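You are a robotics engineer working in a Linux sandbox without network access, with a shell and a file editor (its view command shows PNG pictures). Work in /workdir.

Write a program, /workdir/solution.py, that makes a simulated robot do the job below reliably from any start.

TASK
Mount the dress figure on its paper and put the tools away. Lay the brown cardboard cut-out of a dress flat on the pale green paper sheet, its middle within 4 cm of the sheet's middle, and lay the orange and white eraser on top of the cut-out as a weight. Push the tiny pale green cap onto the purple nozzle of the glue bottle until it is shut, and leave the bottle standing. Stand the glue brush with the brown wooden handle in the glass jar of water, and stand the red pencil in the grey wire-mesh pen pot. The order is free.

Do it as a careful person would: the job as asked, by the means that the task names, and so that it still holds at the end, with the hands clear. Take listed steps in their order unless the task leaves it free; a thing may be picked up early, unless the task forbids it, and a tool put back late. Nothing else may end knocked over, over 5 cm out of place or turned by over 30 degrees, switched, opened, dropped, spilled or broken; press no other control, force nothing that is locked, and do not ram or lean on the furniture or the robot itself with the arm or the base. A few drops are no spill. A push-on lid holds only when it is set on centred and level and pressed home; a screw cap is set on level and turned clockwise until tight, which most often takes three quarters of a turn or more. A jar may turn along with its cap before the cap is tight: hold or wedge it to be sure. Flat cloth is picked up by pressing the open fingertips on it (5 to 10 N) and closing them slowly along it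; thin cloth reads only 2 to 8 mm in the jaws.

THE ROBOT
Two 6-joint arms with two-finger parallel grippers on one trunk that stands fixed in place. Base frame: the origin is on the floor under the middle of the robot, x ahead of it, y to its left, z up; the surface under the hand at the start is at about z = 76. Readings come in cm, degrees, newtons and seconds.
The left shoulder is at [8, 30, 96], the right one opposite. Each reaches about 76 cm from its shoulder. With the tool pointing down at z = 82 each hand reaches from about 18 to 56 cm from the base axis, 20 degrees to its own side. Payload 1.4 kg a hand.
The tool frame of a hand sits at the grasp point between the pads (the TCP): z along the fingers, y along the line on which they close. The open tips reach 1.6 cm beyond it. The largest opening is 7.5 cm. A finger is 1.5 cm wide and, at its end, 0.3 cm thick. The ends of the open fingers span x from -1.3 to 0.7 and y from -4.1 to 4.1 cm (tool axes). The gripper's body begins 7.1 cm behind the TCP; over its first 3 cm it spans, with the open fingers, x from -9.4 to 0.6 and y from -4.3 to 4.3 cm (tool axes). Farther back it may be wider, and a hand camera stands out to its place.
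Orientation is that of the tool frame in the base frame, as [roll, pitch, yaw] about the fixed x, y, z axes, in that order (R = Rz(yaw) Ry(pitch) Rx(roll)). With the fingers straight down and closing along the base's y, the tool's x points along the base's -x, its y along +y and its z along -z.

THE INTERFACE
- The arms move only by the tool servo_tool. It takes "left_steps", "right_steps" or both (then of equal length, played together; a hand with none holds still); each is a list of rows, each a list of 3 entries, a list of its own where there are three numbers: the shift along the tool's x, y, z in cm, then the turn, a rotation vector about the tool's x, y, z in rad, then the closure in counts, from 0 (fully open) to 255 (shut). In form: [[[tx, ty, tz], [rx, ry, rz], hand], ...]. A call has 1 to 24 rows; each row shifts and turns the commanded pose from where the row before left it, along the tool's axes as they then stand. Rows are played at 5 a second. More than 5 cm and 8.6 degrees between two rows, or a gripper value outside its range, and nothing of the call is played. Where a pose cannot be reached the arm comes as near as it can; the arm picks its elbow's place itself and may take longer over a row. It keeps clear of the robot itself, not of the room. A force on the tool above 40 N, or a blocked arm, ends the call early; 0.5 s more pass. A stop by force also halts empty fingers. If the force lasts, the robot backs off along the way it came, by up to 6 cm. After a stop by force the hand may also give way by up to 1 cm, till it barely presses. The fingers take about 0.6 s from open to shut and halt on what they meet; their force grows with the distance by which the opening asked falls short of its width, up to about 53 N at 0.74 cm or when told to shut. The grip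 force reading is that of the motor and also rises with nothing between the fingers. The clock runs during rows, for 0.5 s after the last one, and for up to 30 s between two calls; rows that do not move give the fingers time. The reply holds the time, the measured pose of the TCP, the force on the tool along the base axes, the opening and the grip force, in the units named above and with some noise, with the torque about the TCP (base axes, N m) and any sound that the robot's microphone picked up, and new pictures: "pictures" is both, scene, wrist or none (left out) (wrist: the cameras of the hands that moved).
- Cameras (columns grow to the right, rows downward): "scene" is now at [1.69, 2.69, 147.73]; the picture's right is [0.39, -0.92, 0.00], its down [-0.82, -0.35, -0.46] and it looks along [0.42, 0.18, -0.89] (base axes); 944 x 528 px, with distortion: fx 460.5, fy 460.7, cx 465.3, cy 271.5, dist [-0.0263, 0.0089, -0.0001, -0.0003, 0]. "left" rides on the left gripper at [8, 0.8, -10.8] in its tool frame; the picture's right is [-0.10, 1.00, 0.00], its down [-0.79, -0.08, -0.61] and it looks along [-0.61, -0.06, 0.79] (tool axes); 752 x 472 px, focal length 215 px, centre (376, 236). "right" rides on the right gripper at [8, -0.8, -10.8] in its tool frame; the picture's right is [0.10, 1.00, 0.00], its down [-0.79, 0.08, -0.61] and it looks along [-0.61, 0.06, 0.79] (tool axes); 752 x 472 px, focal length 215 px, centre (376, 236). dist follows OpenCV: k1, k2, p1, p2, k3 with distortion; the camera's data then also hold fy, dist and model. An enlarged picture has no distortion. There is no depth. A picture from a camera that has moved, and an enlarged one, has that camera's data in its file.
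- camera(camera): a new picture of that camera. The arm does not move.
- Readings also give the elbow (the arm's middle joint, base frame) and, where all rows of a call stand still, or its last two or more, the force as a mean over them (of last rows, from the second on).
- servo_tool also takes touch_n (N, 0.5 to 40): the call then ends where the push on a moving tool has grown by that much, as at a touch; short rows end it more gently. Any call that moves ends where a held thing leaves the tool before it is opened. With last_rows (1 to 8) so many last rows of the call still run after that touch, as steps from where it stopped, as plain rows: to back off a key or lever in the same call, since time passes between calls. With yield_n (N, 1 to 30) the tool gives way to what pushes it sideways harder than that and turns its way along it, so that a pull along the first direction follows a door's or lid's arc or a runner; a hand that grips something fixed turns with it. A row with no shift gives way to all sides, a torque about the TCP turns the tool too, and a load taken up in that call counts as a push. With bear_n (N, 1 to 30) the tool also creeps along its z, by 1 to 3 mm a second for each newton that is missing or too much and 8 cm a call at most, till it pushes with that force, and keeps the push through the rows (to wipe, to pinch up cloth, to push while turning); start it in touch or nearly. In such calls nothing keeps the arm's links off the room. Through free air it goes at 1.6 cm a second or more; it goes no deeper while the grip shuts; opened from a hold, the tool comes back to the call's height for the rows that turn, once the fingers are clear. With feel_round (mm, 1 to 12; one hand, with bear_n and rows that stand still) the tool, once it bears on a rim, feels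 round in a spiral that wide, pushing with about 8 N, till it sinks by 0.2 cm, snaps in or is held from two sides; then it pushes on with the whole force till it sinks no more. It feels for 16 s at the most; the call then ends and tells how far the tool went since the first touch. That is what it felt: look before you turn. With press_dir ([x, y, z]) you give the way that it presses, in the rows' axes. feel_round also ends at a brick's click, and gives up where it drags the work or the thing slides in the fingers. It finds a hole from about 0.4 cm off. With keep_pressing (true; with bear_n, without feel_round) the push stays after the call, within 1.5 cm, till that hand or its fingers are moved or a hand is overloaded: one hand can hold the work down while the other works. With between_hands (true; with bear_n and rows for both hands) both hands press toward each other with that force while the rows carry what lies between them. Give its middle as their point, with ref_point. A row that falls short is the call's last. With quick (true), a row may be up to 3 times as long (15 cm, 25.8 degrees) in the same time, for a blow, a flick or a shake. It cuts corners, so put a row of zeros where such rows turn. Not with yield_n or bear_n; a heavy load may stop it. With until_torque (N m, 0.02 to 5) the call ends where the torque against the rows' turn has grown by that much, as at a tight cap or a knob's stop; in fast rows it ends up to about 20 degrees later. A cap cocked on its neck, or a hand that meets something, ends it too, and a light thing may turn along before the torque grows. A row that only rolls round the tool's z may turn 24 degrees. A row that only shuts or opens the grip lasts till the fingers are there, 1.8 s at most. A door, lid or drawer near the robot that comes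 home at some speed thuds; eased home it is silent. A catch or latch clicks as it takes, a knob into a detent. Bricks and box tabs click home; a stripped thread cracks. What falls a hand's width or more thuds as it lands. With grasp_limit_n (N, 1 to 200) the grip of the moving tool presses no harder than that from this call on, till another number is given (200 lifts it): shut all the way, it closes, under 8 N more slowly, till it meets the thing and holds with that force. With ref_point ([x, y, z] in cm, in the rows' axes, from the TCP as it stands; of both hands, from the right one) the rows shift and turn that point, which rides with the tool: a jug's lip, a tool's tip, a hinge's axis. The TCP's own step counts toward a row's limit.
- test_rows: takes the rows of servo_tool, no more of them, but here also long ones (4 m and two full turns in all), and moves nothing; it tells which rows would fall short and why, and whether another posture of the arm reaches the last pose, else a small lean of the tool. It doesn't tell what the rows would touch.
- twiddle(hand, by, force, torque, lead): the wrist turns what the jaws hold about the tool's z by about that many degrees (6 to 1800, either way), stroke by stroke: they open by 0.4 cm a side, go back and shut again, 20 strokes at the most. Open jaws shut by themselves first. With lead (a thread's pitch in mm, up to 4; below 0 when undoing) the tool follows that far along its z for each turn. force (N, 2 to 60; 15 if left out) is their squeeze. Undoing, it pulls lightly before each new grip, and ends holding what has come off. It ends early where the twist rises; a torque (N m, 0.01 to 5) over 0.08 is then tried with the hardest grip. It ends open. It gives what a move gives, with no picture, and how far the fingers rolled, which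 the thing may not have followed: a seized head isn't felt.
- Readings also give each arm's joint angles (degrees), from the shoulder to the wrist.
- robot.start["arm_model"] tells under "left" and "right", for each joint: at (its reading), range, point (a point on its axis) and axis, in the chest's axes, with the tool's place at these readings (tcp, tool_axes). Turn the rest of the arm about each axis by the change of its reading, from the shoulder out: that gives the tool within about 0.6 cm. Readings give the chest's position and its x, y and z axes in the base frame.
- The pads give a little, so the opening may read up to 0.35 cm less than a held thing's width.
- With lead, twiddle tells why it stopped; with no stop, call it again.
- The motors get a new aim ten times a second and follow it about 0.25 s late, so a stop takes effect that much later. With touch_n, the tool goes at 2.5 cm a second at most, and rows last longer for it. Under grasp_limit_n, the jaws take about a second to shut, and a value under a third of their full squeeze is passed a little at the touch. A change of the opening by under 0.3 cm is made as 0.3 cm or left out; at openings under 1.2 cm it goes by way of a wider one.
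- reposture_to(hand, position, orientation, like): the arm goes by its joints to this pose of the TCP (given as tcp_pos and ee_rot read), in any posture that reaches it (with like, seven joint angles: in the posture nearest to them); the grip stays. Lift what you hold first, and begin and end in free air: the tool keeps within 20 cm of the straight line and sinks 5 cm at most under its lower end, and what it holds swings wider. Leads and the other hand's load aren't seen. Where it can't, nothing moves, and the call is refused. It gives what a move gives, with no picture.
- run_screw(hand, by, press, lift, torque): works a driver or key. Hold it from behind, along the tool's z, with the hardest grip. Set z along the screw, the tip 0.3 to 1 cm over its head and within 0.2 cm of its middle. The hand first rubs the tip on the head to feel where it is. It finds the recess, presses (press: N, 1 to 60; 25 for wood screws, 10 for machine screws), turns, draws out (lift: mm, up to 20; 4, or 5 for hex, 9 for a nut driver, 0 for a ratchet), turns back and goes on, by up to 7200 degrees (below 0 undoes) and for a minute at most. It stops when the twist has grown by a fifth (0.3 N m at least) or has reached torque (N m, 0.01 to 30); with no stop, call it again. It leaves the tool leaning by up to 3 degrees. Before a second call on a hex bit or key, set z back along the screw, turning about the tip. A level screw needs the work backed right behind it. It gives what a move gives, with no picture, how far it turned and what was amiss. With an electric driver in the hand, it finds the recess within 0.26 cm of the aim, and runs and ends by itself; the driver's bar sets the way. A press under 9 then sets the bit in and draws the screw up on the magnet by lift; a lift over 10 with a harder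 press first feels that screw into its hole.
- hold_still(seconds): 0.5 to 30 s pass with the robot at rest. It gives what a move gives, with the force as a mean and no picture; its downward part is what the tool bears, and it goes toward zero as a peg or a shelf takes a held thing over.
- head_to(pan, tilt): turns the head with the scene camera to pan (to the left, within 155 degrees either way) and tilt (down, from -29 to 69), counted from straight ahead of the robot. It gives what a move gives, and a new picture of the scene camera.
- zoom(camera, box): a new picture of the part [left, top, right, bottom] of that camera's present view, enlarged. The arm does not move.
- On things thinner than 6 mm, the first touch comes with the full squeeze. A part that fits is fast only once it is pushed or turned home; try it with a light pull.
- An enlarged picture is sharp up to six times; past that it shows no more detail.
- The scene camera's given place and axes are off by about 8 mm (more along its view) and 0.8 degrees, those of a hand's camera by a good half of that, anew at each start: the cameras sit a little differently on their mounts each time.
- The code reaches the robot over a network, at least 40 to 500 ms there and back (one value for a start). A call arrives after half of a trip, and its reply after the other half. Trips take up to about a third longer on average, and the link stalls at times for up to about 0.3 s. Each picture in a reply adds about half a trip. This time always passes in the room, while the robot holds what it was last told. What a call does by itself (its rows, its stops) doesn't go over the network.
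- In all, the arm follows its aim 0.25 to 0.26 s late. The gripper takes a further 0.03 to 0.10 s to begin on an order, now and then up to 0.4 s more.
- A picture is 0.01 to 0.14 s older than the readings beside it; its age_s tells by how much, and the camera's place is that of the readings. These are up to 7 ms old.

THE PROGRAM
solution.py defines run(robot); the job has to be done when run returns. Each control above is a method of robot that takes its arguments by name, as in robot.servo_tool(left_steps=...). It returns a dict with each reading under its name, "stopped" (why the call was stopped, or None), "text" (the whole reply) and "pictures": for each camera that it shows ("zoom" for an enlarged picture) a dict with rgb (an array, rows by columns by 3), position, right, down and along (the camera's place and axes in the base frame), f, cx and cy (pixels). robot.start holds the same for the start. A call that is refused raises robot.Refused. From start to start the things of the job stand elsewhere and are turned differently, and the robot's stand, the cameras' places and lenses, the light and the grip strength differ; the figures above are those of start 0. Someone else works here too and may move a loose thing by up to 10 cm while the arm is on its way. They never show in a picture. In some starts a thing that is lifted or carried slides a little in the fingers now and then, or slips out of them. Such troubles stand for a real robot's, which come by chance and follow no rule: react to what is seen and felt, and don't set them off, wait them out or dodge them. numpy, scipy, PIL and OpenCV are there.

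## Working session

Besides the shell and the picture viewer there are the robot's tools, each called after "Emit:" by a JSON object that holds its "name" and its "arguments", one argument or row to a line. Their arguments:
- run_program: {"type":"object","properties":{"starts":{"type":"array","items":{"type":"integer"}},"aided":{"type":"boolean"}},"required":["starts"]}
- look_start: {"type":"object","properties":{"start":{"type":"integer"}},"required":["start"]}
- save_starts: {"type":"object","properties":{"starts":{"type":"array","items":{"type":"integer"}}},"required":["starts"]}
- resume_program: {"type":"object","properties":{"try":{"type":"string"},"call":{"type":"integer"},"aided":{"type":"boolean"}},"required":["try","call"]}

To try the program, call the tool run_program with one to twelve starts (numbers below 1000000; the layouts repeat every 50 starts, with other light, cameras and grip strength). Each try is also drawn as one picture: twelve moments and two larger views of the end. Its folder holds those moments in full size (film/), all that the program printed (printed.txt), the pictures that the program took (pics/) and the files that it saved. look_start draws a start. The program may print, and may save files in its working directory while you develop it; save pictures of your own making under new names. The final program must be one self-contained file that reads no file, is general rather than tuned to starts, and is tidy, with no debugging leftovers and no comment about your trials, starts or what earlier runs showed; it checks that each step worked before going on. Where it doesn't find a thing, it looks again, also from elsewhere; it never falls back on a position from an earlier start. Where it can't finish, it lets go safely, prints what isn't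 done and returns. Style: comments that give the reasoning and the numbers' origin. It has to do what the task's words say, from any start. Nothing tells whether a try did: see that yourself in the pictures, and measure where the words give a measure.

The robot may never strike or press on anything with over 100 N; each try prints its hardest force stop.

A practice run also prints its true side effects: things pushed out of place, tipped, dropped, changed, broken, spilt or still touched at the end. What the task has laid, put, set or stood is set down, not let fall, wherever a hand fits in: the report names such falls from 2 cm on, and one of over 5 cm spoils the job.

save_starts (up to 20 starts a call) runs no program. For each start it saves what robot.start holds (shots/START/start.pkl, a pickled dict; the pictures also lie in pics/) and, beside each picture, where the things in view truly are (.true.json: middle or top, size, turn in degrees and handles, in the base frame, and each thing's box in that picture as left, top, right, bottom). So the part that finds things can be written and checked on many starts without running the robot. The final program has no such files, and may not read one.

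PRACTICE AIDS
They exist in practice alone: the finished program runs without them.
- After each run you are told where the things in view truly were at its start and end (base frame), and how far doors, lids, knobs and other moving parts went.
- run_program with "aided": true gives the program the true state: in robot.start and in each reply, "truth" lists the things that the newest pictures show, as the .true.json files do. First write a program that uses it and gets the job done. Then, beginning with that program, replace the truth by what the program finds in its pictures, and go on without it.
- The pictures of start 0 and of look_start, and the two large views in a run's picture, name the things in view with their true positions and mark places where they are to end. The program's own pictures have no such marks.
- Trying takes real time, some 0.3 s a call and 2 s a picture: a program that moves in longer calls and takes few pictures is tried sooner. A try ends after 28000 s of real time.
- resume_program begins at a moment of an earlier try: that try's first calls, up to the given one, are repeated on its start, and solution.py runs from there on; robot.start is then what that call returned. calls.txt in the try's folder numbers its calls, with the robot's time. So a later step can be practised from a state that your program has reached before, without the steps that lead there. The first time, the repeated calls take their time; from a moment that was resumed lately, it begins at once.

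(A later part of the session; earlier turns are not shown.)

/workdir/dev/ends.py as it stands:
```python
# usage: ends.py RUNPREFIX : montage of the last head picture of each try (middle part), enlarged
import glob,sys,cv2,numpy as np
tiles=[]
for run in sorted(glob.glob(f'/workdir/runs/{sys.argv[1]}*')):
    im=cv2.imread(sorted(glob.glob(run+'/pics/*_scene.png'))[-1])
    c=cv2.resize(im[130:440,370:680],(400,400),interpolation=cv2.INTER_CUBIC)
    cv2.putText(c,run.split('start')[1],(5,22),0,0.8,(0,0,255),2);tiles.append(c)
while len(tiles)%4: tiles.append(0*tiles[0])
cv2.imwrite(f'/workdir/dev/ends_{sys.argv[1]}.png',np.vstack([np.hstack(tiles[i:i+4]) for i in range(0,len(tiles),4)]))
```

View /workdir/dev/ends_060.png

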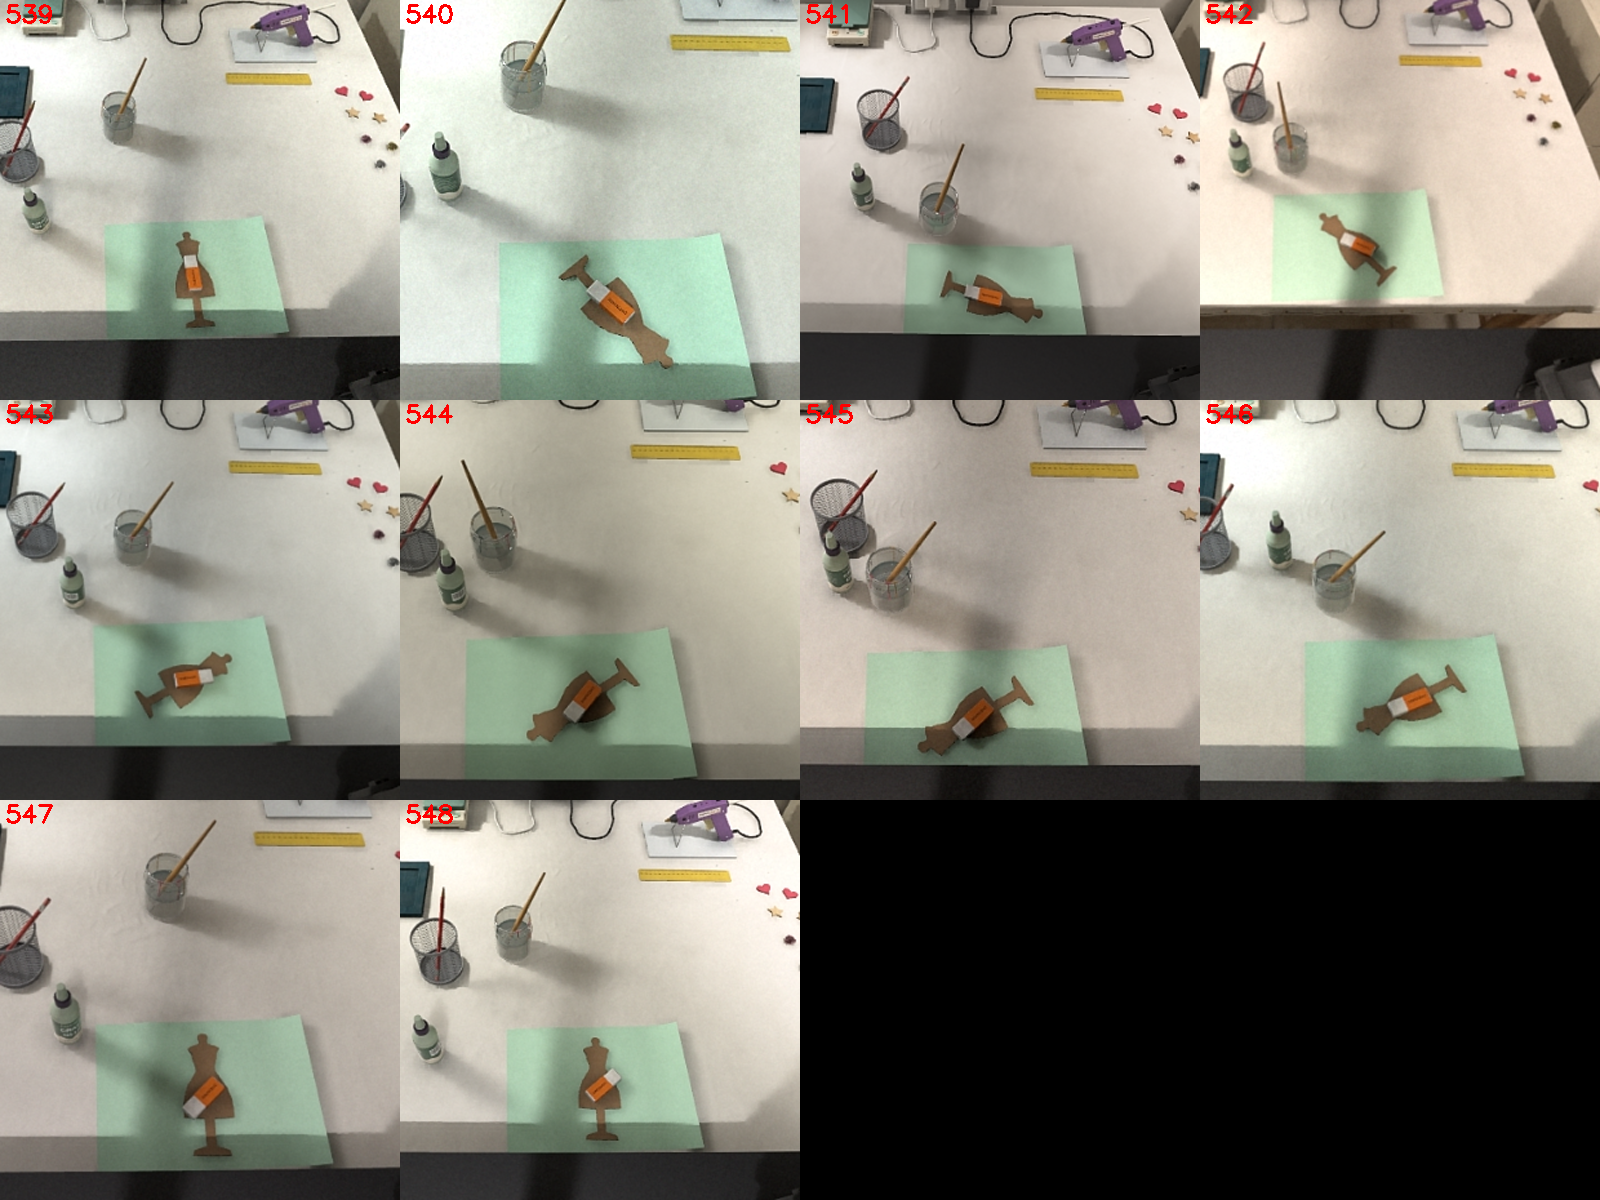

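View /workdir/runs/060_start546/film.png

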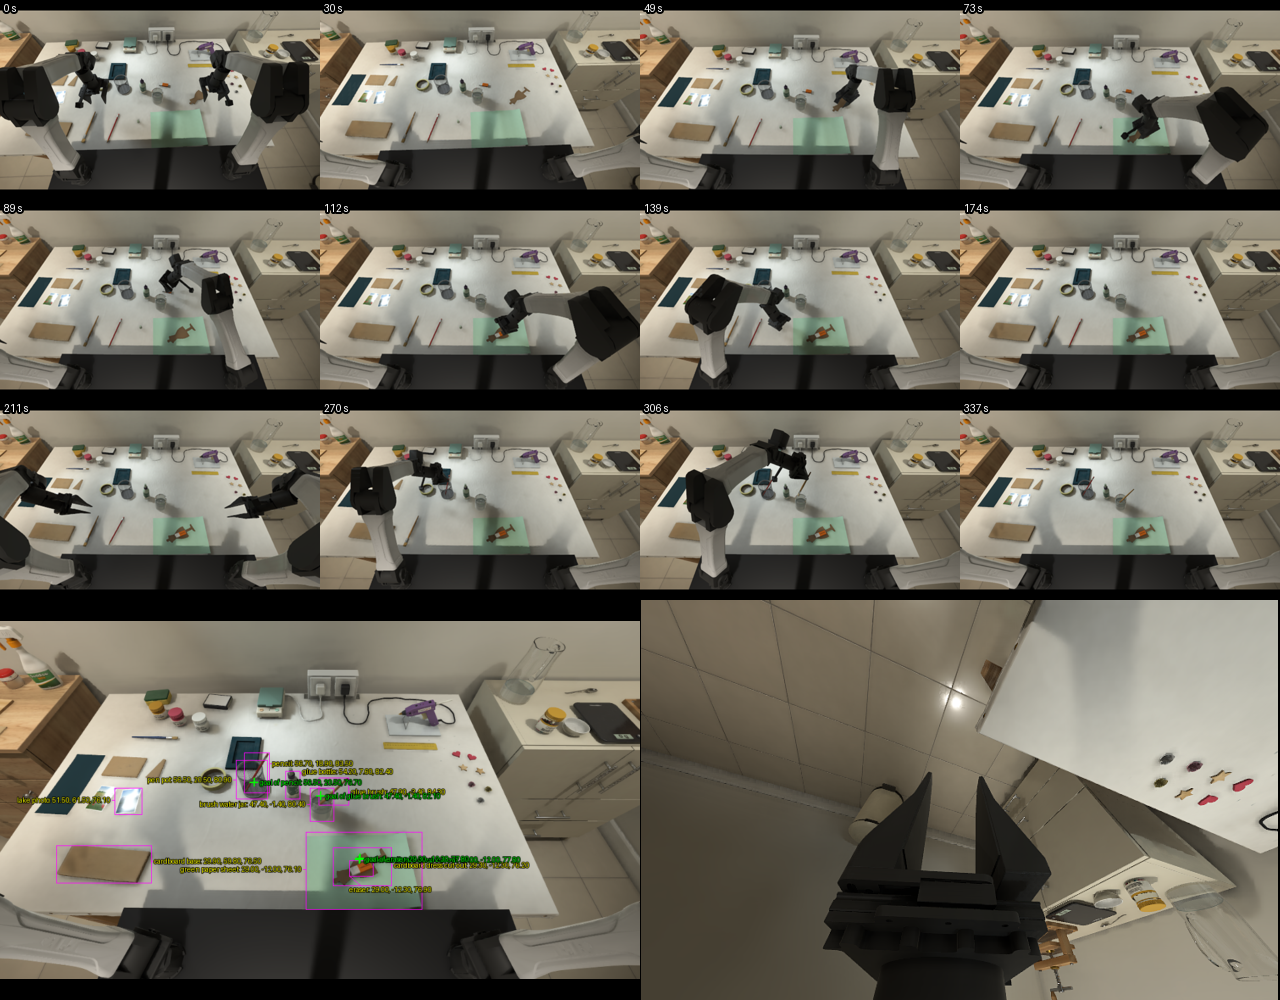

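Emit:
{"name": "run_program", "arguments": {
  "starts": [549,550,551,552,553,554,555,556,557,558]
}}

```text
start 549: the program ran to its end; ended at 291 s after 157 calls; force stops 0; side effects: none; picture: runs/061_start549/film.png
truly, at the start (base frame, cm): cardboard dress cut-out middle [51.2, -23.3, 76.2], turned 89.0 degrees; green paper sheet middle [29.0, -12.0, 76.2], its own corners [[18.1, 2.6, 76.1], [18.9, -27.0, 77.0], [39.9, -26.3, 77.4], [39.1, 3.1, 76.1]], 100% lying open; eraser middle [62.2, -7.2, 76.6], turned -131.0 degrees; glue bottle middle [39.4, 5.8, 82.4], turned -163.0 degrees; glue brush middle [29.4, 36.3, 76.6], turned 84.0 degrees; brush water jar middle [48.1, 7.1, 80.4], turned -92.0 degrees; pencil middle [35.7, 17.2, 76.4], turned -12.0 degrees; pen pot middle [59.9, 3.2, 80.9], turned 175.0 degrees; glue bottle cap middle [33.0, 10.0, 77.1], turned -90.0 degrees; masking tape roll middle [60.0, 35.0, 76.9], turned -90.0 degrees; rolled paper rose middle [52.0, -53.5, 76.6], turned -90.0 degrees; rolled paper rose middle [58.5, -52.5, 76.6], turned -90.0 degrees; cardboard base middle [29.9, 59.8, 76.5], turned 0.0 degrees; rolled paper rose middle [56.5, -57.5, 76.6], turned -90.0 degrees; photo frame middle [72.6, 26.6, 76.5], turned -90.0 degrees; lake photo middle [51.5, 61.5, 76.1], its own corners [[46.3, 64.1, 76.0], [47.1, 57.7, 76.0], [56.7, 58.9, 76.0], [55.9, 65.3, 76.0]], 100% lying open
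truly, at the end (base frame, cm): cardboard dress cut-out middle [29.8, -12.6, 76.2], turned 16.0 degrees; green paper sheet middle [29.1, -12.1, 76.1], its own corners [[18.2, 2.5, 76.1], [18.9, -27.1, 77.0], [39.9, -26.5, 77.4], [39.2, 3.0, 76.1]], 100% lying open; eraser middle [29.4, -14.9, 76.9], turned -90.0 degrees; glue bottle middle [39.3, 5.8, 82.4], turned -163.0 degrees; glue brush middle [48.4, 5.1, 84.3], turned 103.0 degrees; brush water jar middle [48.1, 7.1, 80.4], turned -92.0 degrees; pencil middle [60.7, 1.8, 83.6], turned -66.0 degrees; pen pot middle [59.9, 3.2, 80.9], turned 175.0 degrees; cardboard base middle [29.9, 59.8, 76.5], turned 0.0 degrees; lake photo middle [51.5, 61.5, 76.1], its own corners [[46.3, 64.1, 76.0], [47.1, 57.7, 76.0], [56.7, 58.9, 76.0], [55.9, 65.3, 76.0]], 100% lying open
truly, parts that move: printer power key slides from 0 (shut) to 2 (open) mm: -0 at the start, -0 to -0 on the way, -0 at the end; printer print key slides from 0 (shut) to 2 (open) mm: -0 at the start, -0 to -0 on the way, -0 at the end; glue gun stand turns from 0 (shut) to 95 (open) degrees: 0.2 at the start, 0.2 to 0.2 on the way, 0.2 at the end
Done: all five steps are checked.

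start 550: the program ran to its end; ended at 373 s after 196 calls; force stops 0; side effects: none; picture: runs/061_start550/film.png
truly, at the start (base frame, cm): cardboard dress cut-out middle [57.0, -18.0, 76.2], turned -42.0 degrees; green paper sheet middle [34.0, -7.0, 76.2], its own corners [[23.1, 7.6, 76.1], [23.9, -22.0, 77.0], [44.9, -21.3, 77.4], [44.1, 8.1, 76.1]], 100% lying open; eraser middle [65.8, 2.2, 76.6], turned 81.0 degrees; glue bottle middle [48.0, 12.3, 82.4], turned 113.0 degrees; glue brush middle [31.8, 39.0, 76.6], turned -95.0 degrees; brush water jar middle [58.0, -1.2, 80.4], turned -158.0 degrees; pencil middle [46.6, 33.0, 76.4], turned 107.0 degrees; pen pot middle [68.1, 15.4, 80.9], turned 11.0 degrees; glue bottle cap middle [38.0, 15.0, 77.1], turned -90.0 degrees; rolled paper rose middle [57.0, -48.5, 76.6], turned -90.0 degrees; masking tape roll middle [65.0, 40.0, 76.9], turned -90.0 degrees; rolled paper rose middle [61.5, -52.5, 76.6], turned -90.0 degrees; cardboard base middle [34.9, 64.8, 76.5], turned 0.0 degrees; wooden star middle [71.0, -47.2, 76.2], turned -80.0 degrees; photo frame middle [77.6, 31.6, 76.5], turned -90.0 degrees; lake photo middle [56.5, 66.5, 76.1], its own corners [[51.3, 69.1, 76.0], [52.1, 62.7, 76.0], [61.7, 63.9, 76.0], [60.9, 70.3, 76.0]], 100% lying open
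truly, at the end (base frame, cm): cardboard dress cut-out middle [34.3, -7.1, 76.2], turned -70.0 degrees; green paper sheet middle [34.0, -7.0, 76.1], its own corners [[23.1, 7.6, 76.1], [23.9, -22.0, 77.0], [44.9, -21.3, 77.4], [44.1, 8.1, 76.1]], 100% lying open; eraser middle [34.4, -8.0, 76.9], turned -40.0 degrees; glue bottle middle [48.0, 12.3, 82.4], turned 113.0 degrees; glue brush middle [57.9, -3.3, 84.3], turned 103.0 degrees; brush water jar middle [57.8, -1.2, 80.4], turned -159.0 degrees; pencil middle [69.7, 14.9, 83.6], turned -27.0 degrees; pen pot middle [68.1, 15.4, 80.9], turned 11.0 degrees; cardboard base middle [34.9, 64.8, 76.5], turned 0.0 degrees
truly, parts that move: glue gun stand turns from 0 (shut) to 95 (open) degrees: 0.2 at the start, 0.2 to 0.2 on the way, 0.2 at the end; glue gun trigger slides from 0 (shut) to 11 (open) mm: -0 at the start, -0 to -0 on the way, -0 at the end; glue gun switch slides from 0 (shut) to 7 (open) mm: 0 at the start, 0 to 0 on the way, 0 at the end; glue stick in the gun slides from 0 (shut) to 52 (open) mm: 0 at the start, 0 to 0 on the way, 0 at the end; printer print key slides from 0 (shut) to 2 (open) mm: -0 at the start, -0 to -0 on the way, -0 at the end; printer power key slides from 0 (shut) to 2 (open) mm: -0 at the start, -0 to -0 on the way, -0 at the end; printer lid turns from 0 (shut) to 105 (open) degrees: -0 at the start, -0 to -0 on the way, -0 at the end
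Looking again: the brush is not to be seen from above
Done: all five steps are checked.

start 551: the program ran to its end; ended at 392 s after 225 calls; force stops 0; side effects: none; picture: runs/061_start551/film.png
truly, at the start (base frame, cm): cardboard dress cut-out middle [45.0, -15.0, 76.2], turned 0.0 degrees; green paper sheet middle [29.0, -12.0, 76.2], its own corners [[18.1, 2.6, 76.1], [18.9, -27.0, 77.0], [39.9, -26.3, 77.4], [39.1, 3.1, 76.1]], 100% lying open; eraser middle [46.7, -1.3, 76.6], turned -86.0 degrees; glue bottle middle [38.4, 6.5, 82.4], turned 68.0 degrees; glue brush middle [37.9, 39.9, 76.6], turned 162.0 degrees; brush water jar middle [55.1, -0.4, 80.4], turned 126.0 degrees; pencil middle [29.0, 30.3, 76.4], turned 18.0 degrees; pen pot middle [52.6, 16.6, 80.9], turned -63.0 degrees; masking tape roll middle [60.0, 35.0, 76.9], turned -90.0 degrees; glue bottle cap middle [33.0, 10.0, 77.1], turned -90.0 degrees; rolled paper rose middle [52.0, -53.5, 76.6], turned -90.0 degrees; rolled paper rose middle [58.5, -52.5, 76.6], turned -90.0 degrees; cardboard base middle [29.9, 59.8, 76.5], turned 0.0 degrees; rolled paper rose middle [56.5, -57.5, 76.6], turned -90.0 degrees; photo frame middle [72.6, 26.6, 76.5], turned -90.0 degrees; lake photo middle [51.5, 61.5, 76.1], its own corners [[46.3, 64.1, 76.0], [47.1, 57.7, 76.0], [56.7, 58.9, 76.0], [55.9, 65.3, 76.0]], 100% lying open
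truly, at the end (base frame, cm): cardboard dress cut-out middle [29.0, -12.6, 76.2], turned -10.0 degrees; green paper sheet middle [29.1, -12.2, 76.3], its own corners [[18.2, 2.3, 76.0], [19.0, -27.2, 77.0], [40.0, -26.5, 77.4], [39.2, 2.9, 76.1]], 100% lying open; eraser middle [28.2, -14.2, 77.0], turned -97.0 degrees; glue bottle middle [38.4, 6.5, 82.4], turned 69.0 degrees; glue brush middle [57.5, -0.2, 85.0], turned -165.0 degrees; brush water jar middle [55.1, -0.4, 80.4], turned 126.0 degrees; pencil middle [53.0, 15.1, 83.6], turned -82.0 degrees; pen pot middle [52.6, 16.6, 80.9], turned -63.0 degrees; cardboard base middle [29.9, 59.8, 76.5], turned 0.0 degrees; lake photo middle [51.5, 61.5, 76.1], its own corners [[46.3, 64.1, 76.0], [47.1, 57.7, 76.0], [56.7, 58.9, 76.0], [55.9, 65.3, 76.0]], 100% lying open
truly, parts that move: glue gun stand turns from 0 (shut) to 95 (open) degrees: 0.2 at the start, 0.2 to 0.2 on the way, 0.2 at the end; printer power key slides from 0 (shut) to 2 (open) mm: -0 at the start, -0 to -0 on the way, -0 at the end; printer print key slides from 0 (shut) to 2 (open) mm: -0 at the start, -0 to -0 on the way, -0 at the end
Looking again: stopped in row 6 (left hand): the held thing left the tool; the commanded pose is now the measured one
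Looking again: stopped in row 6 (left hand): the held thing left the tool; the commanded pose is now the measured one
Done: all five steps are checked.

start 552: the program ran to its end; ended at 288 s after 156 calls; force stops 0; side effects: none; picture: runs/061_start552/film.png
truly, at the start (base frame, cm): cardboard dress cut-out middle [40.2, -10.6, 76.2], turned -4.0 degrees; green paper sheet middle [24.0, -7.0, 76.2], its own corners [[13.1, 7.6, 76.1], [13.9, -22.0, 77.0], [34.9, -21.3, 77.4], [34.1, 8.1, 76.1]], 100% lying open; eraser middle [55.2, -9.2, 76.6], turned -154.0 degrees; glue bottle middle [34.3, 11.5, 82.4], turned 172.0 degrees; glue brush middle [43.3, 35.3, 76.6], turned -57.0 degrees; brush water jar middle [55.0, 2.0, 80.4], turned -17.0 degrees; pencil middle [41.0, 20.0, 76.4], turned 30.0 degrees; pen pot middle [60.5, 14.3, 80.9], turned -143.0 degrees; masking tape roll middle [55.0, 40.0, 76.9], turned -90.0 degrees; glue bottle cap middle [28.0, 15.0, 77.1], turned -90.0 degrees; rolled paper rose middle [47.0, -48.5, 76.6], turned -90.0 degrees; rolled paper rose middle [53.5, -47.5, 76.6], turned -90.0 degrees; rolled paper rose middle [51.5, -52.5, 76.6], turned -90.0 degrees; photo frame middle [67.6, 31.6, 76.5], turned -90.0 degrees; wooden star middle [59.6, -52.6, 76.2], turned -50.0 degrees; ruler middle [71.5, -30.0, 76.1], turned -91.0 degrees
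truly, at the end (base frame, cm): cardboard dress cut-out middle [23.9, -7.5, 76.2], turned -20.0 degrees; green paper sheet middle [23.5, -6.7, 76.1], its own corners [[12.5, 7.8, 76.1], [13.5, -21.8, 77.0], [34.5, -21.0, 77.4], [33.5, 8.5, 76.2]], 100% lying open; eraser middle [23.4, -9.6, 76.9], turned -92.0 degrees; glue bottle middle [34.3, 11.5, 82.4], turned 172.0 degrees; glue brush middle [55.8, 0.1, 84.3], turned 109.0 degrees; brush water jar middle [55.0, 2.0, 80.4], turned -17.0 degrees; pencil middle [61.1, 12.8, 83.6], turned -71.0 degrees; pen pot middle [60.5, 14.3, 80.9], turned -143.0 degrees; cardboard base middle [24.9, 64.8, 76.5], turned 0.0 degrees; lake photo middle [46.5, 66.5, 76.1], its own corners [[41.3, 69.1, 76.0], [42.1, 62.7, 76.0], [51.7, 63.9, 76.0], [50.9, 70.3, 76.0]], 100% lying open; rolled paper rose middle [47.0, -48.5, 76.6], turned -90.0 degrees; poppies photo middle [47.5, 76.0, 76.2], its own corners [[43.2, 79.9, 76.0], [42.2, 73.6, 76.0], [51.8, 72.1, 76.0], [52.8, 78.4, 76.0]], 100% lying open; rolled paper rose middle [51.5, -52.5, 76.6], turned -90.0 degrees
truly, parts that move: glue gun stand turns from 0 (shut) to 95 (open) degrees: 0.2 at the start, 0.2 to 0.2 on the way, 0.2 at the end; glue gun trigger slides from 0 (shut) to 11 (open) mm: -0 at the start, -0 to -0 on the way, -0 at the end; glue stick in the gun slides from 0 (shut) to 52 (open) mm: 0 at the start, 0 to 0 on the way, 0 at the end; printer print key slides from 0 (shut) to 2 (open) mm: -0 at the start, -0 to -0 on the way, -0 at the end; printer power key slides from 0 (shut) to 2 (open) mm: -0 at the start, -0 to -0 on the way, -0 at the end; printer lid turns from 0 (shut) to 105 (open) degrees: -0 at the start, -0 to -0 on the way, -0 at the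 end
Done: all five steps are checked.

start 553: the program ran to its end; ended at 390 s after 187 calls; force stops 0; side effects: none; picture: runs/061_start553/film.png
truly, at the start (base frame, cm): cardboard dress cut-out middle [48.1, -21.2, 76.2], turned 75.0 degrees; green paper sheet middle [24.0, -17.0, 76.2], its own corners [[13.1, -2.4, 76.1], [13.9, -32.0, 77.0], [34.9, -31.3, 77.4], [34.1, -1.9, 76.1]], 100% lying open; eraser middle [53.4, -13.1, 76.6], turned -179.0 degrees; glue bottle middle [25.7, 10.7, 82.4], turned -63.0 degrees; glue brush middle [22.4, 19.8, 76.6], turned 12.0 degrees; brush water jar middle [58.6, -0.2, 80.4], turned -27.0 degrees; pencil middle [46.5, 18.0, 76.4], turned -90.0 degrees; pen pot middle [48.1, -1.4, 80.9], turned 6.0 degrees; masking tape roll middle [55.0, 30.0, 76.9], turned -90.0 degrees; lake photo middle [46.5, 56.5, 76.1], its own corners [[41.3, 59.1, 76.0], [42.1, 52.7, 76.0], [51.7, 53.9, 76.0], [50.9, 60.3, 76.0]], 100% lying open; glue bottle cap middle [28.0, 5.0, 77.1], turned -90.0 degrees; cardboard strut middle [60.0, 51.0, 76.2], turned -102.0 degrees; cardboard base middle [24.9, 54.8, 76.5], turned 0.0 degrees; photo frame middle [67.6, 21.6, 76.5], turned -90.0 degrees; rolled paper rose middle [47.0, -58.5, 76.6], turned -90.0 degrees; rolled paper rose middle [53.5, -57.5, 76.6], turned -90.0 degrees
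truly, at the end (base frame, cm): cardboard dress cut-out middle [24.1, -17.3, 76.2], turned 152.0 degrees; green paper sheet middle [24.0, -17.0, 76.1], its own corners [[13.1, -2.4, 76.1], [13.9, -32.0, 77.0], [34.9, -31.3, 77.4], [34.1, -1.9, 76.2]], 100% lying open; eraser middle [24.4, -18.3, 76.9], turned -89.0 degrees; glue bottle middle [25.7, 10.7, 82.4], turned -63.0 degrees; glue brush middle [56.8, -1.2, 84.3], turned 33.0 degrees; brush water jar middle [58.6, -0.2, 80.4], turned -27.0 degrees; pencil middle [47.5, -2.8, 83.5], turned 76.0 degrees; pen pot middle [48.1, -1.4, 80.9], turned 6.0 degrees; cardboard base middle [24.9, 54.8, 76.5], turned 0.0 degrees; lake photo middle [46.5, 56.5, 76.1], its own corners [[41.3, 59.1, 76.0], [42.1, 52.7, 76.0], [51.7, 53.9, 76.0], [50.9, 60.3, 76.0]], 100% lying open; rolled paper rose middle [47.0, -58.5, 76.6], turned -90.0 degrees; poppies photo middle [47.5, 66.0, 76.2], its own corners [[43.2, 69.9, 76.0], [42.2, 63.6, 76.0], [51.8, 62.1, 76.0], [52.8, 68.4, 76.0]], 100% lying open; rolled paper rose middle [51.5, -62.5, 76.6], turned -90.0 degrees
truly, parts that move: printer power key slides from 0 (shut) to 2 (open) mm: -0 at the start, -0 to -0 on the way, -0 at the end; printer print key slides from 0 (shut) to 2 (open) mm: -0 at the start, -0 to -0 on the way, -0 at the end; glue gun stand turns from 0 (shut) to 95 (open) degrees: 0.2 at the start, 0.2 to 0.2 on the way, 0.2 at the end; glue gun switch slides from 0 (shut) to 7 (open) mm: 0 at the start, 0 to 0 on the way, 0 at the end; printer lid turns from 0 (shut) to 105 (open) degrees: -0 at the start, -0 to -0 on the way, -0 at the end
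Looking again: the brush is not to be seen from above
Done: all five steps are checked.

start 554: the program ran to its end; ended at 456 s after 227 calls; force stops 0; side effects: none; picture: runs/061_start554/film.png
truly, at the start (base frame, cm): cardboard dress cut-out middle [44.0, -10.8, 76.2], turned 50.0 degrees; green paper sheet middle [24.0, -7.0, 76.2], its own corners [[13.1, 7.6, 76.1], [13.9, -22.0, 77.0], [34.9, -21.3, 77.4], [34.1, 8.1, 76.1]], 100% lying open; eraser middle [58.2, -4.0, 76.6], turned 155.0 degrees; glue bottle middle [43.6, 16.7, 82.4], turned 121.0 degrees; glue brush middle [25.7, 36.2, 76.6], turned -54.0 degrees; brush water jar middle [41.1, 4.8, 80.4], turned 43.0 degrees; pencil middle [24.4, 21.3, 76.4], turned 178.0 degrees; pen pot middle [54.5, 17.4, 80.9], turned -3.0 degrees; masking tape roll middle [55.0, 40.0, 76.9], turned -90.0 degrees; glue bottle cap middle [28.0, 15.0, 77.1], turned -90.0 degrees; rolled paper rose middle [47.0, -48.5, 76.6], turned -90.0 degrees; rolled paper rose middle [53.5, -47.5, 76.6], turned -90.0 degrees; rolled paper rose middle [51.5, -52.5, 76.6], turned -90.0 degrees; photo frame middle [67.6, 31.6, 76.5], turned -90.0 degrees; wooden star middle [59.6, -52.6, 76.2], turned -50.0 degrees; ruler middle [71.5, -30.0, 76.1], turned -91.0 degrees
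truly, at the end (base frame, cm): cardboard dress cut-out middle [24.1, -7.2, 76.2], turned 170.0 degrees; green paper sheet middle [24.0, -6.8, 76.1], its own corners [[13.2, 7.7, 76.1], [13.8, -21.8, 77.0], [34.8, -21.2, 77.4], [34.2, 8.2, 76.2]], 100% lying open; eraser middle [24.2, -7.8, 76.9], turned -87.0 degrees; glue bottle middle [43.6, 16.7, 82.4], turned 120.0 degrees; glue brush middle [43.2, 3.4, 85.1], turned 163.0 degrees; brush water jar middle [41.1, 4.8, 80.4], turned 43.0 degrees; pencil middle [54.6, 15.9, 83.5], turned 100.0 degrees; pen pot middle [54.5, 17.4, 80.9], turned -3.0 degrees; cardboard base middle [24.9, 64.8, 76.5], turned 0.0 degrees; lake photo middle [46.5, 66.5, 76.1], its own corners [[41.3, 69.1, 76.0], [42.1, 62.7, 76.0], [51.7, 63.9, 76.0], [50.9, 70.3, 76.0]], 100% lying open; rolled paper rose middle [47.0, -48.5, 76.6], turned -90.0 degrees; rolled paper rose middle [51.5, -52.5, 76.6], turned -90.0 degrees; poppies photo middle [47.5, 76.0, 76.2], its own corners [[43.2, 79.9, 76.0], [42.2, 73.6, 76.0], [51.8, 72.1, 76.0], [52.8, 78.4, 76.0]], 100% lying open
truly, parts that move: glue gun switch slides from 0 (shut) to 7 (open) mm: 0 at the start, 0 to 0 on the way, 0 at the end; glue gun stand turns from 0 (shut) to 95 (open) degrees: 0.2 at the start, 0.2 to 0.2 on the way, 0.2 at the end; glue gun trigger slides from 0 (shut) to 11 (open) mm: -0 at the start, -0 to -0 on the way, -0 at the end; glue stick in the gun slides from 0 (shut) to 52 (open) mm: 0 at the start, 0 to 0 on the way, 0 at the end; printer print key slides from 0 (shut) to 2 (open) mm: -0 at the start, -0 to -0 on the way, -0 at the end; printer power key slides from 0 (shut) to 2 (open) mm: -0 at the start, -0 to -0 on the way, -0 at the end; printer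 lid turns from 0 (shut) to 105 (open) degrees: -0 at the start, -0 to -0 on the way, -0 at the end
Done: all five steps are checked.

start 555: the program ran to its end; ended at 370 s after 184 calls; force stops 0; side effects: none; picture: runs/061_start555/film.png
truly, at the start (base frame, cm): cardboard dress cut-out middle [58.2, -20.2, 76.2], turned 36.0 degrees; green paper sheet middle [29.0, -12.0, 76.2], its own corners [[18.1, 2.6, 76.1], [18.9, -27.0, 77.0], [39.9, -26.3, 77.4], [39.1, 3.1, 76.1]], 100% lying open; eraser middle [57.5, -6.3, 76.6], turned -9.0 degrees; glue bottle middle [43.4, 3.9, 82.4], turned 162.0 degrees; glue brush middle [31.2, 37.5, 76.6], turned -131.0 degrees; brush water jar middle [45.0, 12.0, 80.4], turned -162.0 degrees; pencil middle [31.8, 19.3, 76.4], turned -9.0 degrees; pen pot middle [65.8, 8.9, 80.9], turned 68.0 degrees; masking tape roll middle [60.0, 35.0, 76.9], turned -90.0 degrees; glue bottle cap middle [33.0, 10.0, 77.1], turned -90.0 degrees; rolled paper rose middle [52.0, -53.5, 76.6], turned -90.0 degrees; rolled paper rose middle [58.5, -52.5, 76.6], turned -90.0 degrees; cardboard base middle [29.9, 59.8, 76.5], turned 0.0 degrees; rolled paper rose middle [56.5, -57.5, 76.6], turned -90.0 degrees; photo frame middle [72.6, 26.6, 76.5], turned -90.0 degrees; lake photo middle [51.5, 61.5, 76.1], its own corners [[46.3, 64.1, 76.0], [47.1, 57.7, 76.0], [56.7, 58.9, 76.0], [55.9, 65.3, 76.0]], 100% lying open
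truly, at the end (base frame, cm): cardboard dress cut-out middle [28.9, -12.3, 76.2], turned -90.0 degrees; green paper sheet middle [29.0, -12.0, 76.1], its own corners [[18.1, 2.6, 76.1], [18.9, -27.0, 77.0], [39.9, -26.3, 77.4], [39.1, 3.1, 76.1]], 100% lying open; eraser middle [27.5, -11.4, 77.0], turned 130.0 degrees; glue bottle middle [43.4, 4.0, 82.4], turned 162.0 degrees; glue brush middle [44.6, 10.0, 84.4], turned 87.0 degrees; brush water jar middle [45.0, 12.0, 80.4], turned -162.0 degrees; pencil middle [66.8, 7.6, 83.6], turned -50.0 degrees; pen pot middle [65.8, 8.9, 80.9], turned 68.0 degrees; cardboard base middle [29.9, 59.8, 76.5], turned 0.0 degrees; lake photo middle [51.5, 61.5, 76.1], its own corners [[46.3, 64.1, 76.0], [47.1, 57.7, 76.0], [56.7, 58.9, 76.0], [55.9, 65.3, 76.0]], 100% lying open; rolled paper rose middle [52.0, -53.5, 76.6], turned -90.0 degrees
truly, parts that move: glue gun stand turns from 0 (shut) to 95 (open) degrees: 0.2 at the start, 0.2 to 0.2 on the way, 0.2 at the end; printer power key slides from 0 (shut) to 2 (open) mm: -0 at the start, -0 to -0 on the way, -0 at the end; printer print key slides from 0 (shut) to 2 (open) mm: -0 at the start, -0 to -0 on the way, -0 at the end; printer lid turns from 0 (shut) to 105 (open) degrees: -0 at the start, -0 to -0 on the way, -0 at the end
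Done: all five steps are checked.

start 556: the program ran to its end; ended at 371 s after 178 calls; force stops 0; side effects: none; picture: runs/061_start556/film.png
truly, at the start (base frame, cm): cardboard dress cut-out middle [52.2, -18.3, 76.2], turned 73.0 degrees; green paper sheet middle [29.0, -12.0, 76.2], its own corners [[18.1, 2.6, 76.1], [18.9, -27.0, 77.0], [39.9, -26.3, 77.4], [39.1, 3.1, 76.1]], 100% lying open; eraser middle [65.8, -10.9, 76.6], turned -42.0 degrees; glue bottle middle [42.0, 13.4, 82.4], turned 77.0 degrees; glue brush middle [40.4, 38.6, 76.6], turned -14.0 degrees; brush water jar middle [50.9, -1.9, 80.4], turned -67.0 degrees; pencil middle [36.4, 22.0, 76.4], turned 4.0 degrees; pen pot middle [54.4, 11.3, 80.9], turned -38.0 degrees; masking tape roll middle [60.0, 35.0, 76.9], turned -90.0 degrees; glue bottle cap middle [33.0, 10.0, 77.1], turned -90.0 degrees; rolled paper rose middle [52.0, -53.5, 76.6], turned -90.0 degrees; rolled paper rose middle [58.5, -52.5, 76.6], turned -90.0 degrees; cardboard base middle [29.9, 59.8, 76.5], turned 0.0 degrees; rolled paper rose middle [56.5, -57.5, 76.6], turned -90.0 degrees; photo frame middle [72.6, 26.6, 76.5], turned -90.0 degrees; lake photo middle [51.5, 61.5, 76.1], its own corners [[46.3, 64.1, 76.0], [47.1, 57.7, 76.0], [56.7, 58.9, 76.0], [55.9, 65.3, 76.0]], 100% lying open
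truly, at the end (base frame, cm): cardboard dress cut-out middle [29.3, -12.1, 76.2], turned 139.0 degrees; green paper sheet middle [29.0, -12.0, 76.1], its own corners [[18.1, 2.5, 76.1], [18.8, -27.0, 77.0], [39.8, -26.4, 77.4], [39.1, 3.1, 76.2]], 100% lying open; eraser middle [29.9, -10.5, 76.9], turned 80.0 degrees; glue bottle middle [42.0, 13.4, 82.4], turned 77.0 degrees; glue brush middle [52.6, -0.7, 84.3], turned -147.0 degrees; brush water jar middle [50.9, -1.9, 80.4], turned -67.0 degrees; pencil middle [54.8, 9.7, 83.6], turned -78.0 degrees; pen pot middle [54.4, 11.3, 80.9], turned -38.0 degrees; cardboard base middle [29.9, 59.8, 76.5], turned 0.0 degrees; lake photo middle [51.5, 61.5, 76.1], its own corners [[46.3, 64.1, 76.0], [47.1, 57.7, 76.0], [56.7, 58.9, 76.0], [55.9, 65.3, 76.0]], 100% lying open; rolled paper rose middle [52.0, -53.5, 76.6], turned -90.0 degrees
truly, parts that move: glue gun switch slides from 0 (shut) to 7 (open) mm: 0 at the start, 0 to 0 on the way, 0 at the end; glue gun stand turns from 0 (shut) to 95 (open) degrees: 0.2 at the start, 0.2 to 0.2 on the way, 0.2 at the end; printer print key slides from 0 (shut) to 2 (open) mm: -0 at the start, -0 to -0 on the way, -0 at the end; glue gun trigger slides from 0 (shut) to 11 (open) mm: -0 at the start, -0 to -0 on the way, -0 at the end; printer power key slides from 0 (shut) to 2 (open) mm: -0 at the start, -0 to -0 on the way, -0 at the end
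Looking again: the pencil is not to be seen from above
Done: all five steps are checked.

start 557: the program ran to its end; ended at 414 s after 202 calls; force stops 0; side effects: none; picture: runs/061_start557/film.png
truly, at the start (base frame, cm): cardboard dress cut-out middle [46.8, -14.7, 76.2], turned -178.0 degrees; green paper sheet middle [29.0, -12.0, 76.2], its own corners [[18.1, 2.6, 76.1], [18.9, -27.0, 77.0], [39.9, -26.3, 77.4], [39.1, 3.1, 76.1]], 100% lying open; eraser middle [57.8, -0.2, 76.6], turned -74.0 degrees; glue bottle middle [43.3, 10.3, 82.4], turned -49.0 degrees; glue brush middle [47.7, 28.6, 76.6], turned 52.0 degrees; brush water jar middle [47.9, -1.8, 80.4], turned -9.0 degrees; pencil middle [28.2, 29.4, 76.4], turned -88.0 degrees; pen pot middle [55.6, 10.8, 80.9], turned 2.0 degrees; masking tape roll middle [60.0, 35.0, 76.9], turned -90.0 degrees; glue bottle cap middle [33.0, 10.0, 77.1], turned -90.0 degrees; rolled paper rose middle [52.0, -53.5, 76.6], turned -90.0 degrees; rolled paper rose middle [58.5, -52.5, 76.6], turned -90.0 degrees; cardboard base middle [29.9, 59.8, 76.5], turned 0.0 degrees; rolled paper rose middle [56.5, -57.5, 76.6], turned -90.0 degrees; photo frame middle [72.6, 26.6, 76.5], turned -90.0 degrees; lake photo middle [51.5, 61.5, 76.1], its own corners [[46.3, 64.1, 76.0], [47.1, 57.7, 76.0], [56.7, 58.9, 76.0], [55.9, 65.3, 76.0]], 100% lying open
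truly, at the end (base frame, cm): cardboard dress cut-out middle [28.7, -12.3, 76.2], turned -91.0 degrees; green paper sheet middle [29.0, -12.0, 76.1], its own corners [[18.1, 2.6, 76.1], [18.9, -27.0, 77.0], [39.9, -26.3, 77.4], [39.1, 3.1, 76.1]], 100% lying open; eraser middle [28.8, -12.2, 76.9], turned 1.0 degrees; glue bottle middle [43.3, 10.3, 82.4], turned -49.0 degrees; glue brush middle [50.1, -1.2, 84.6], turned -159.0 degrees; brush water jar middle [47.9, -1.8, 80.4], turned -9.0 degrees; pencil middle [56.2, 9.3, 83.6], turned -71.0 degrees; pen pot middle [55.6, 10.8, 80.9], turned 2.0 degrees; cardboard base middle [29.9, 59.8, 76.5], turned 0.0 degrees; lake photo middle [51.5, 61.5, 76.1], its own corners [[46.3, 64.1, 76.0], [47.1, 57.7, 76.0], [56.7, 58.9, 76.0], [55.9, 65.3, 76.0]], 100% lying open; rolled paper rose middle [52.0, -53.5, 76.6], turned -90.0 degrees
truly, parts that move: glue gun stand turns from 0 (shut) to 95 (open) degrees: 0.2 at the start, 0.2 to 0.2 on the way, 0.2 at the end; printer power key slides from 0 (shut) to 2 (open) mm: -0 at the start, -0 to -0 on the way, -0 at the end; printer print key slides from 0 (shut) to 2 (open) mm: -0 at the start, -0 to -0 on the way, -0 at the end
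Done: all five steps are checked.

start 558: the program ran to its end; ended at 313 s after 170 calls; force stops 0; side effects: none; picture: runs/061_start558/film.png
truly, at the start (base frame, cm): cardboard dress cut-out middle [60.9, -13.5, 76.2], turned -35.0 degrees; green paper sheet middle [34.0, -7.0, 76.2], its own corners [[23.1, 7.6, 76.1], [23.9, -22.0, 77.0], [44.9, -21.3, 77.4], [44.1, 8.1, 76.1]], 100% lying open; eraser middle [62.5, 0.1, 76.6], turned 88.0 degrees; glue bottle middle [50.4, 15.6, 82.4], turned 175.0 degrees; glue brush middle [37.1, 41.8, 76.6], turned 90.0 degrees; brush water jar middle [58.5, 9.6, 80.4], turned -95.0 degrees; pencil middle [43.1, 24.1, 76.4], turned -150.0 degrees; pen pot middle [68.8, 18.7, 80.9], turned -16.0 degrees; glue bottle cap middle [38.0, 15.0, 77.1], turned -90.0 degrees; rolled paper rose middle [57.0, -48.5, 76.6], turned -90.0 degrees; masking tape roll middle [65.0, 40.0, 76.9], turned -90.0 degrees; rolled paper rose middle [63.5, -47.5, 76.6], turned -90.0 degrees; rolled paper rose middle [61.5, -52.5, 76.6], turned -90.0 degrees; cardboard base middle [34.9, 64.8, 76.5], turned 0.0 degrees; wooden star middle [71.0, -47.2, 76.2], turned -80.0 degrees; wooden star middle [69.6, -52.6, 76.2], turned -50.0 degrees
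truly, at the end (base frame, cm): cardboard dress cut-out middle [33.9, -7.0, 76.2], turned -88.0 degrees; green paper sheet middle [33.9, -6.7, 76.1], its own corners [[23.1, 7.9, 76.1], [23.8, -21.7, 77.0], [44.8, -21.0, 77.4], [44.0, 8.4, 76.1]], 100% lying open; eraser middle [34.6, -8.1, 76.9], turned -23.0 degrees; glue bottle middle [50.4, 15.6, 82.4], turned 175.0 degrees; glue brush middle [59.3, 7.7, 84.3], turned 109.0 degrees; brush water jar middle [58.5, 9.6, 80.4], turned -95.0 degrees; pencil middle [69.8, 17.5, 83.5], turned 136.0 degrees; pen pot middle [68.8, 18.7, 80.9], turned -16.0 degrees; cardboard base middle [34.9, 64.8, 76.5], turned 0.0 degrees
truly, parts that move: glue gun stand turns from 0 (shut) to 95 (open) degrees: 0.2 at the start, 0.2 to 0.2 on the way, 0.2 at the end; glue gun trigger slides from 0 (shut) to 11 (open) mm: -0 at the start, -0 to -0 on the way, -0 at the end; glue stick in the gun slides from 0 (shut) to 52 (open) mm: 0 at the start, 0 to 0 on the way, 0 at the end; printer print key slides from 0 (shut) to 2 (open) mm: -0 at the start, -0 to -0 on the way, -0 at the end; printer power key slides from 0 (shut) to 2 (open) mm: -0 at the start, -0 to -0 on the way, -0 at the end; printer lid turns from 0 (shut) to 105 (open) degrees: -0 at the start, -0 to -0 on the way, -0 at the end
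Done: all five steps are checked.
```

```bash
cd /workdir; python3 dev/ends.py 061; for s in 551 554; do ls runs/061_start$s/pics | grep png | tail -22 | tr '\n' ' '; echo; tail -25 runs/061_start$s/calls.txt | cut -c1-200; done
```

```text
176_zoom.png 184_left.png 185_zoom.png 190_left.png 191_zoom.png 201_scene.png 204_left.png 213_left.png 214_zoom.png 215_scene.png 222_scene.png 223_left.png 224_zoom.png 230_scene.png 233_left.png 242_left.png 243_zoom.png 244_scene.png 251_scene.png 252_left.png 253_zoom.png 259_scene.png 
201 355.2 s servo_tool
202 357.4 s servo_tool
203 358.7 s servo_tool
204 361.1 s servo_tool
205 362.8 s servo_tool
206 367.0 s servo_tool
207 370.5 s servo_tool
208 370.6 s camera
209 370.6 s zoom
210 370.8 s camera
211 373.6 s servo_tool
212 375.8 s servo_tool
213 377.3 s servo_tool
214 378.7 s servo_tool
215 379.8 s servo_tool
216 381.2 s servo_tool
217 381.2 s camera
218 381.3 s camera
219 381.4 s zoom
220 382.5 s servo_tool
221 383.4 s servo_tool
222 385.2 s servo_tool
223 388.6 s servo_tool
224 391.8 s servo_tool
225 391.8 s camera
163_left.png 164_right.png 170_left.png 180_left.png 181_zoom.png 182_scene.png 193_scene.png 194_left.png 195_zoom.png 201_scene.png 205_left.png 215_left.png 216_zoom.png 230_scene.png 234_right.png 243_right.png 244_zoom.png 245_scene.png 254_scene.png 255_right.png 256_zoom.png 262_scene.png 
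203 411.7 s servo_tool
204 414.0 s servo_tool
205 415.9 s servo_tool
206 421.5 s servo_tool
207 426.9 s servo_tool
208 427.1 s camera
209 427.4 s zoom
210 427.8 s camera
211 431.1 s servo_tool
212 433.5 s servo_tool
213 435.4 s servo_tool
214 436.9 s servo_tool
215 438.9 s servo_tool
216 440.4 s servo_tool
217 441.7 s servo_tool
218 443.2 s servo_tool
219 443.5 s camera
220 443.9 s camera
221 444.2 s zoom
222 445.5 s servo_tool
223 446.6 s servo_tool
224 449.1 s servo_tool
225 452.6 s servo_tool
226 455.7 s servo_tool
227 456.0 s camera
```

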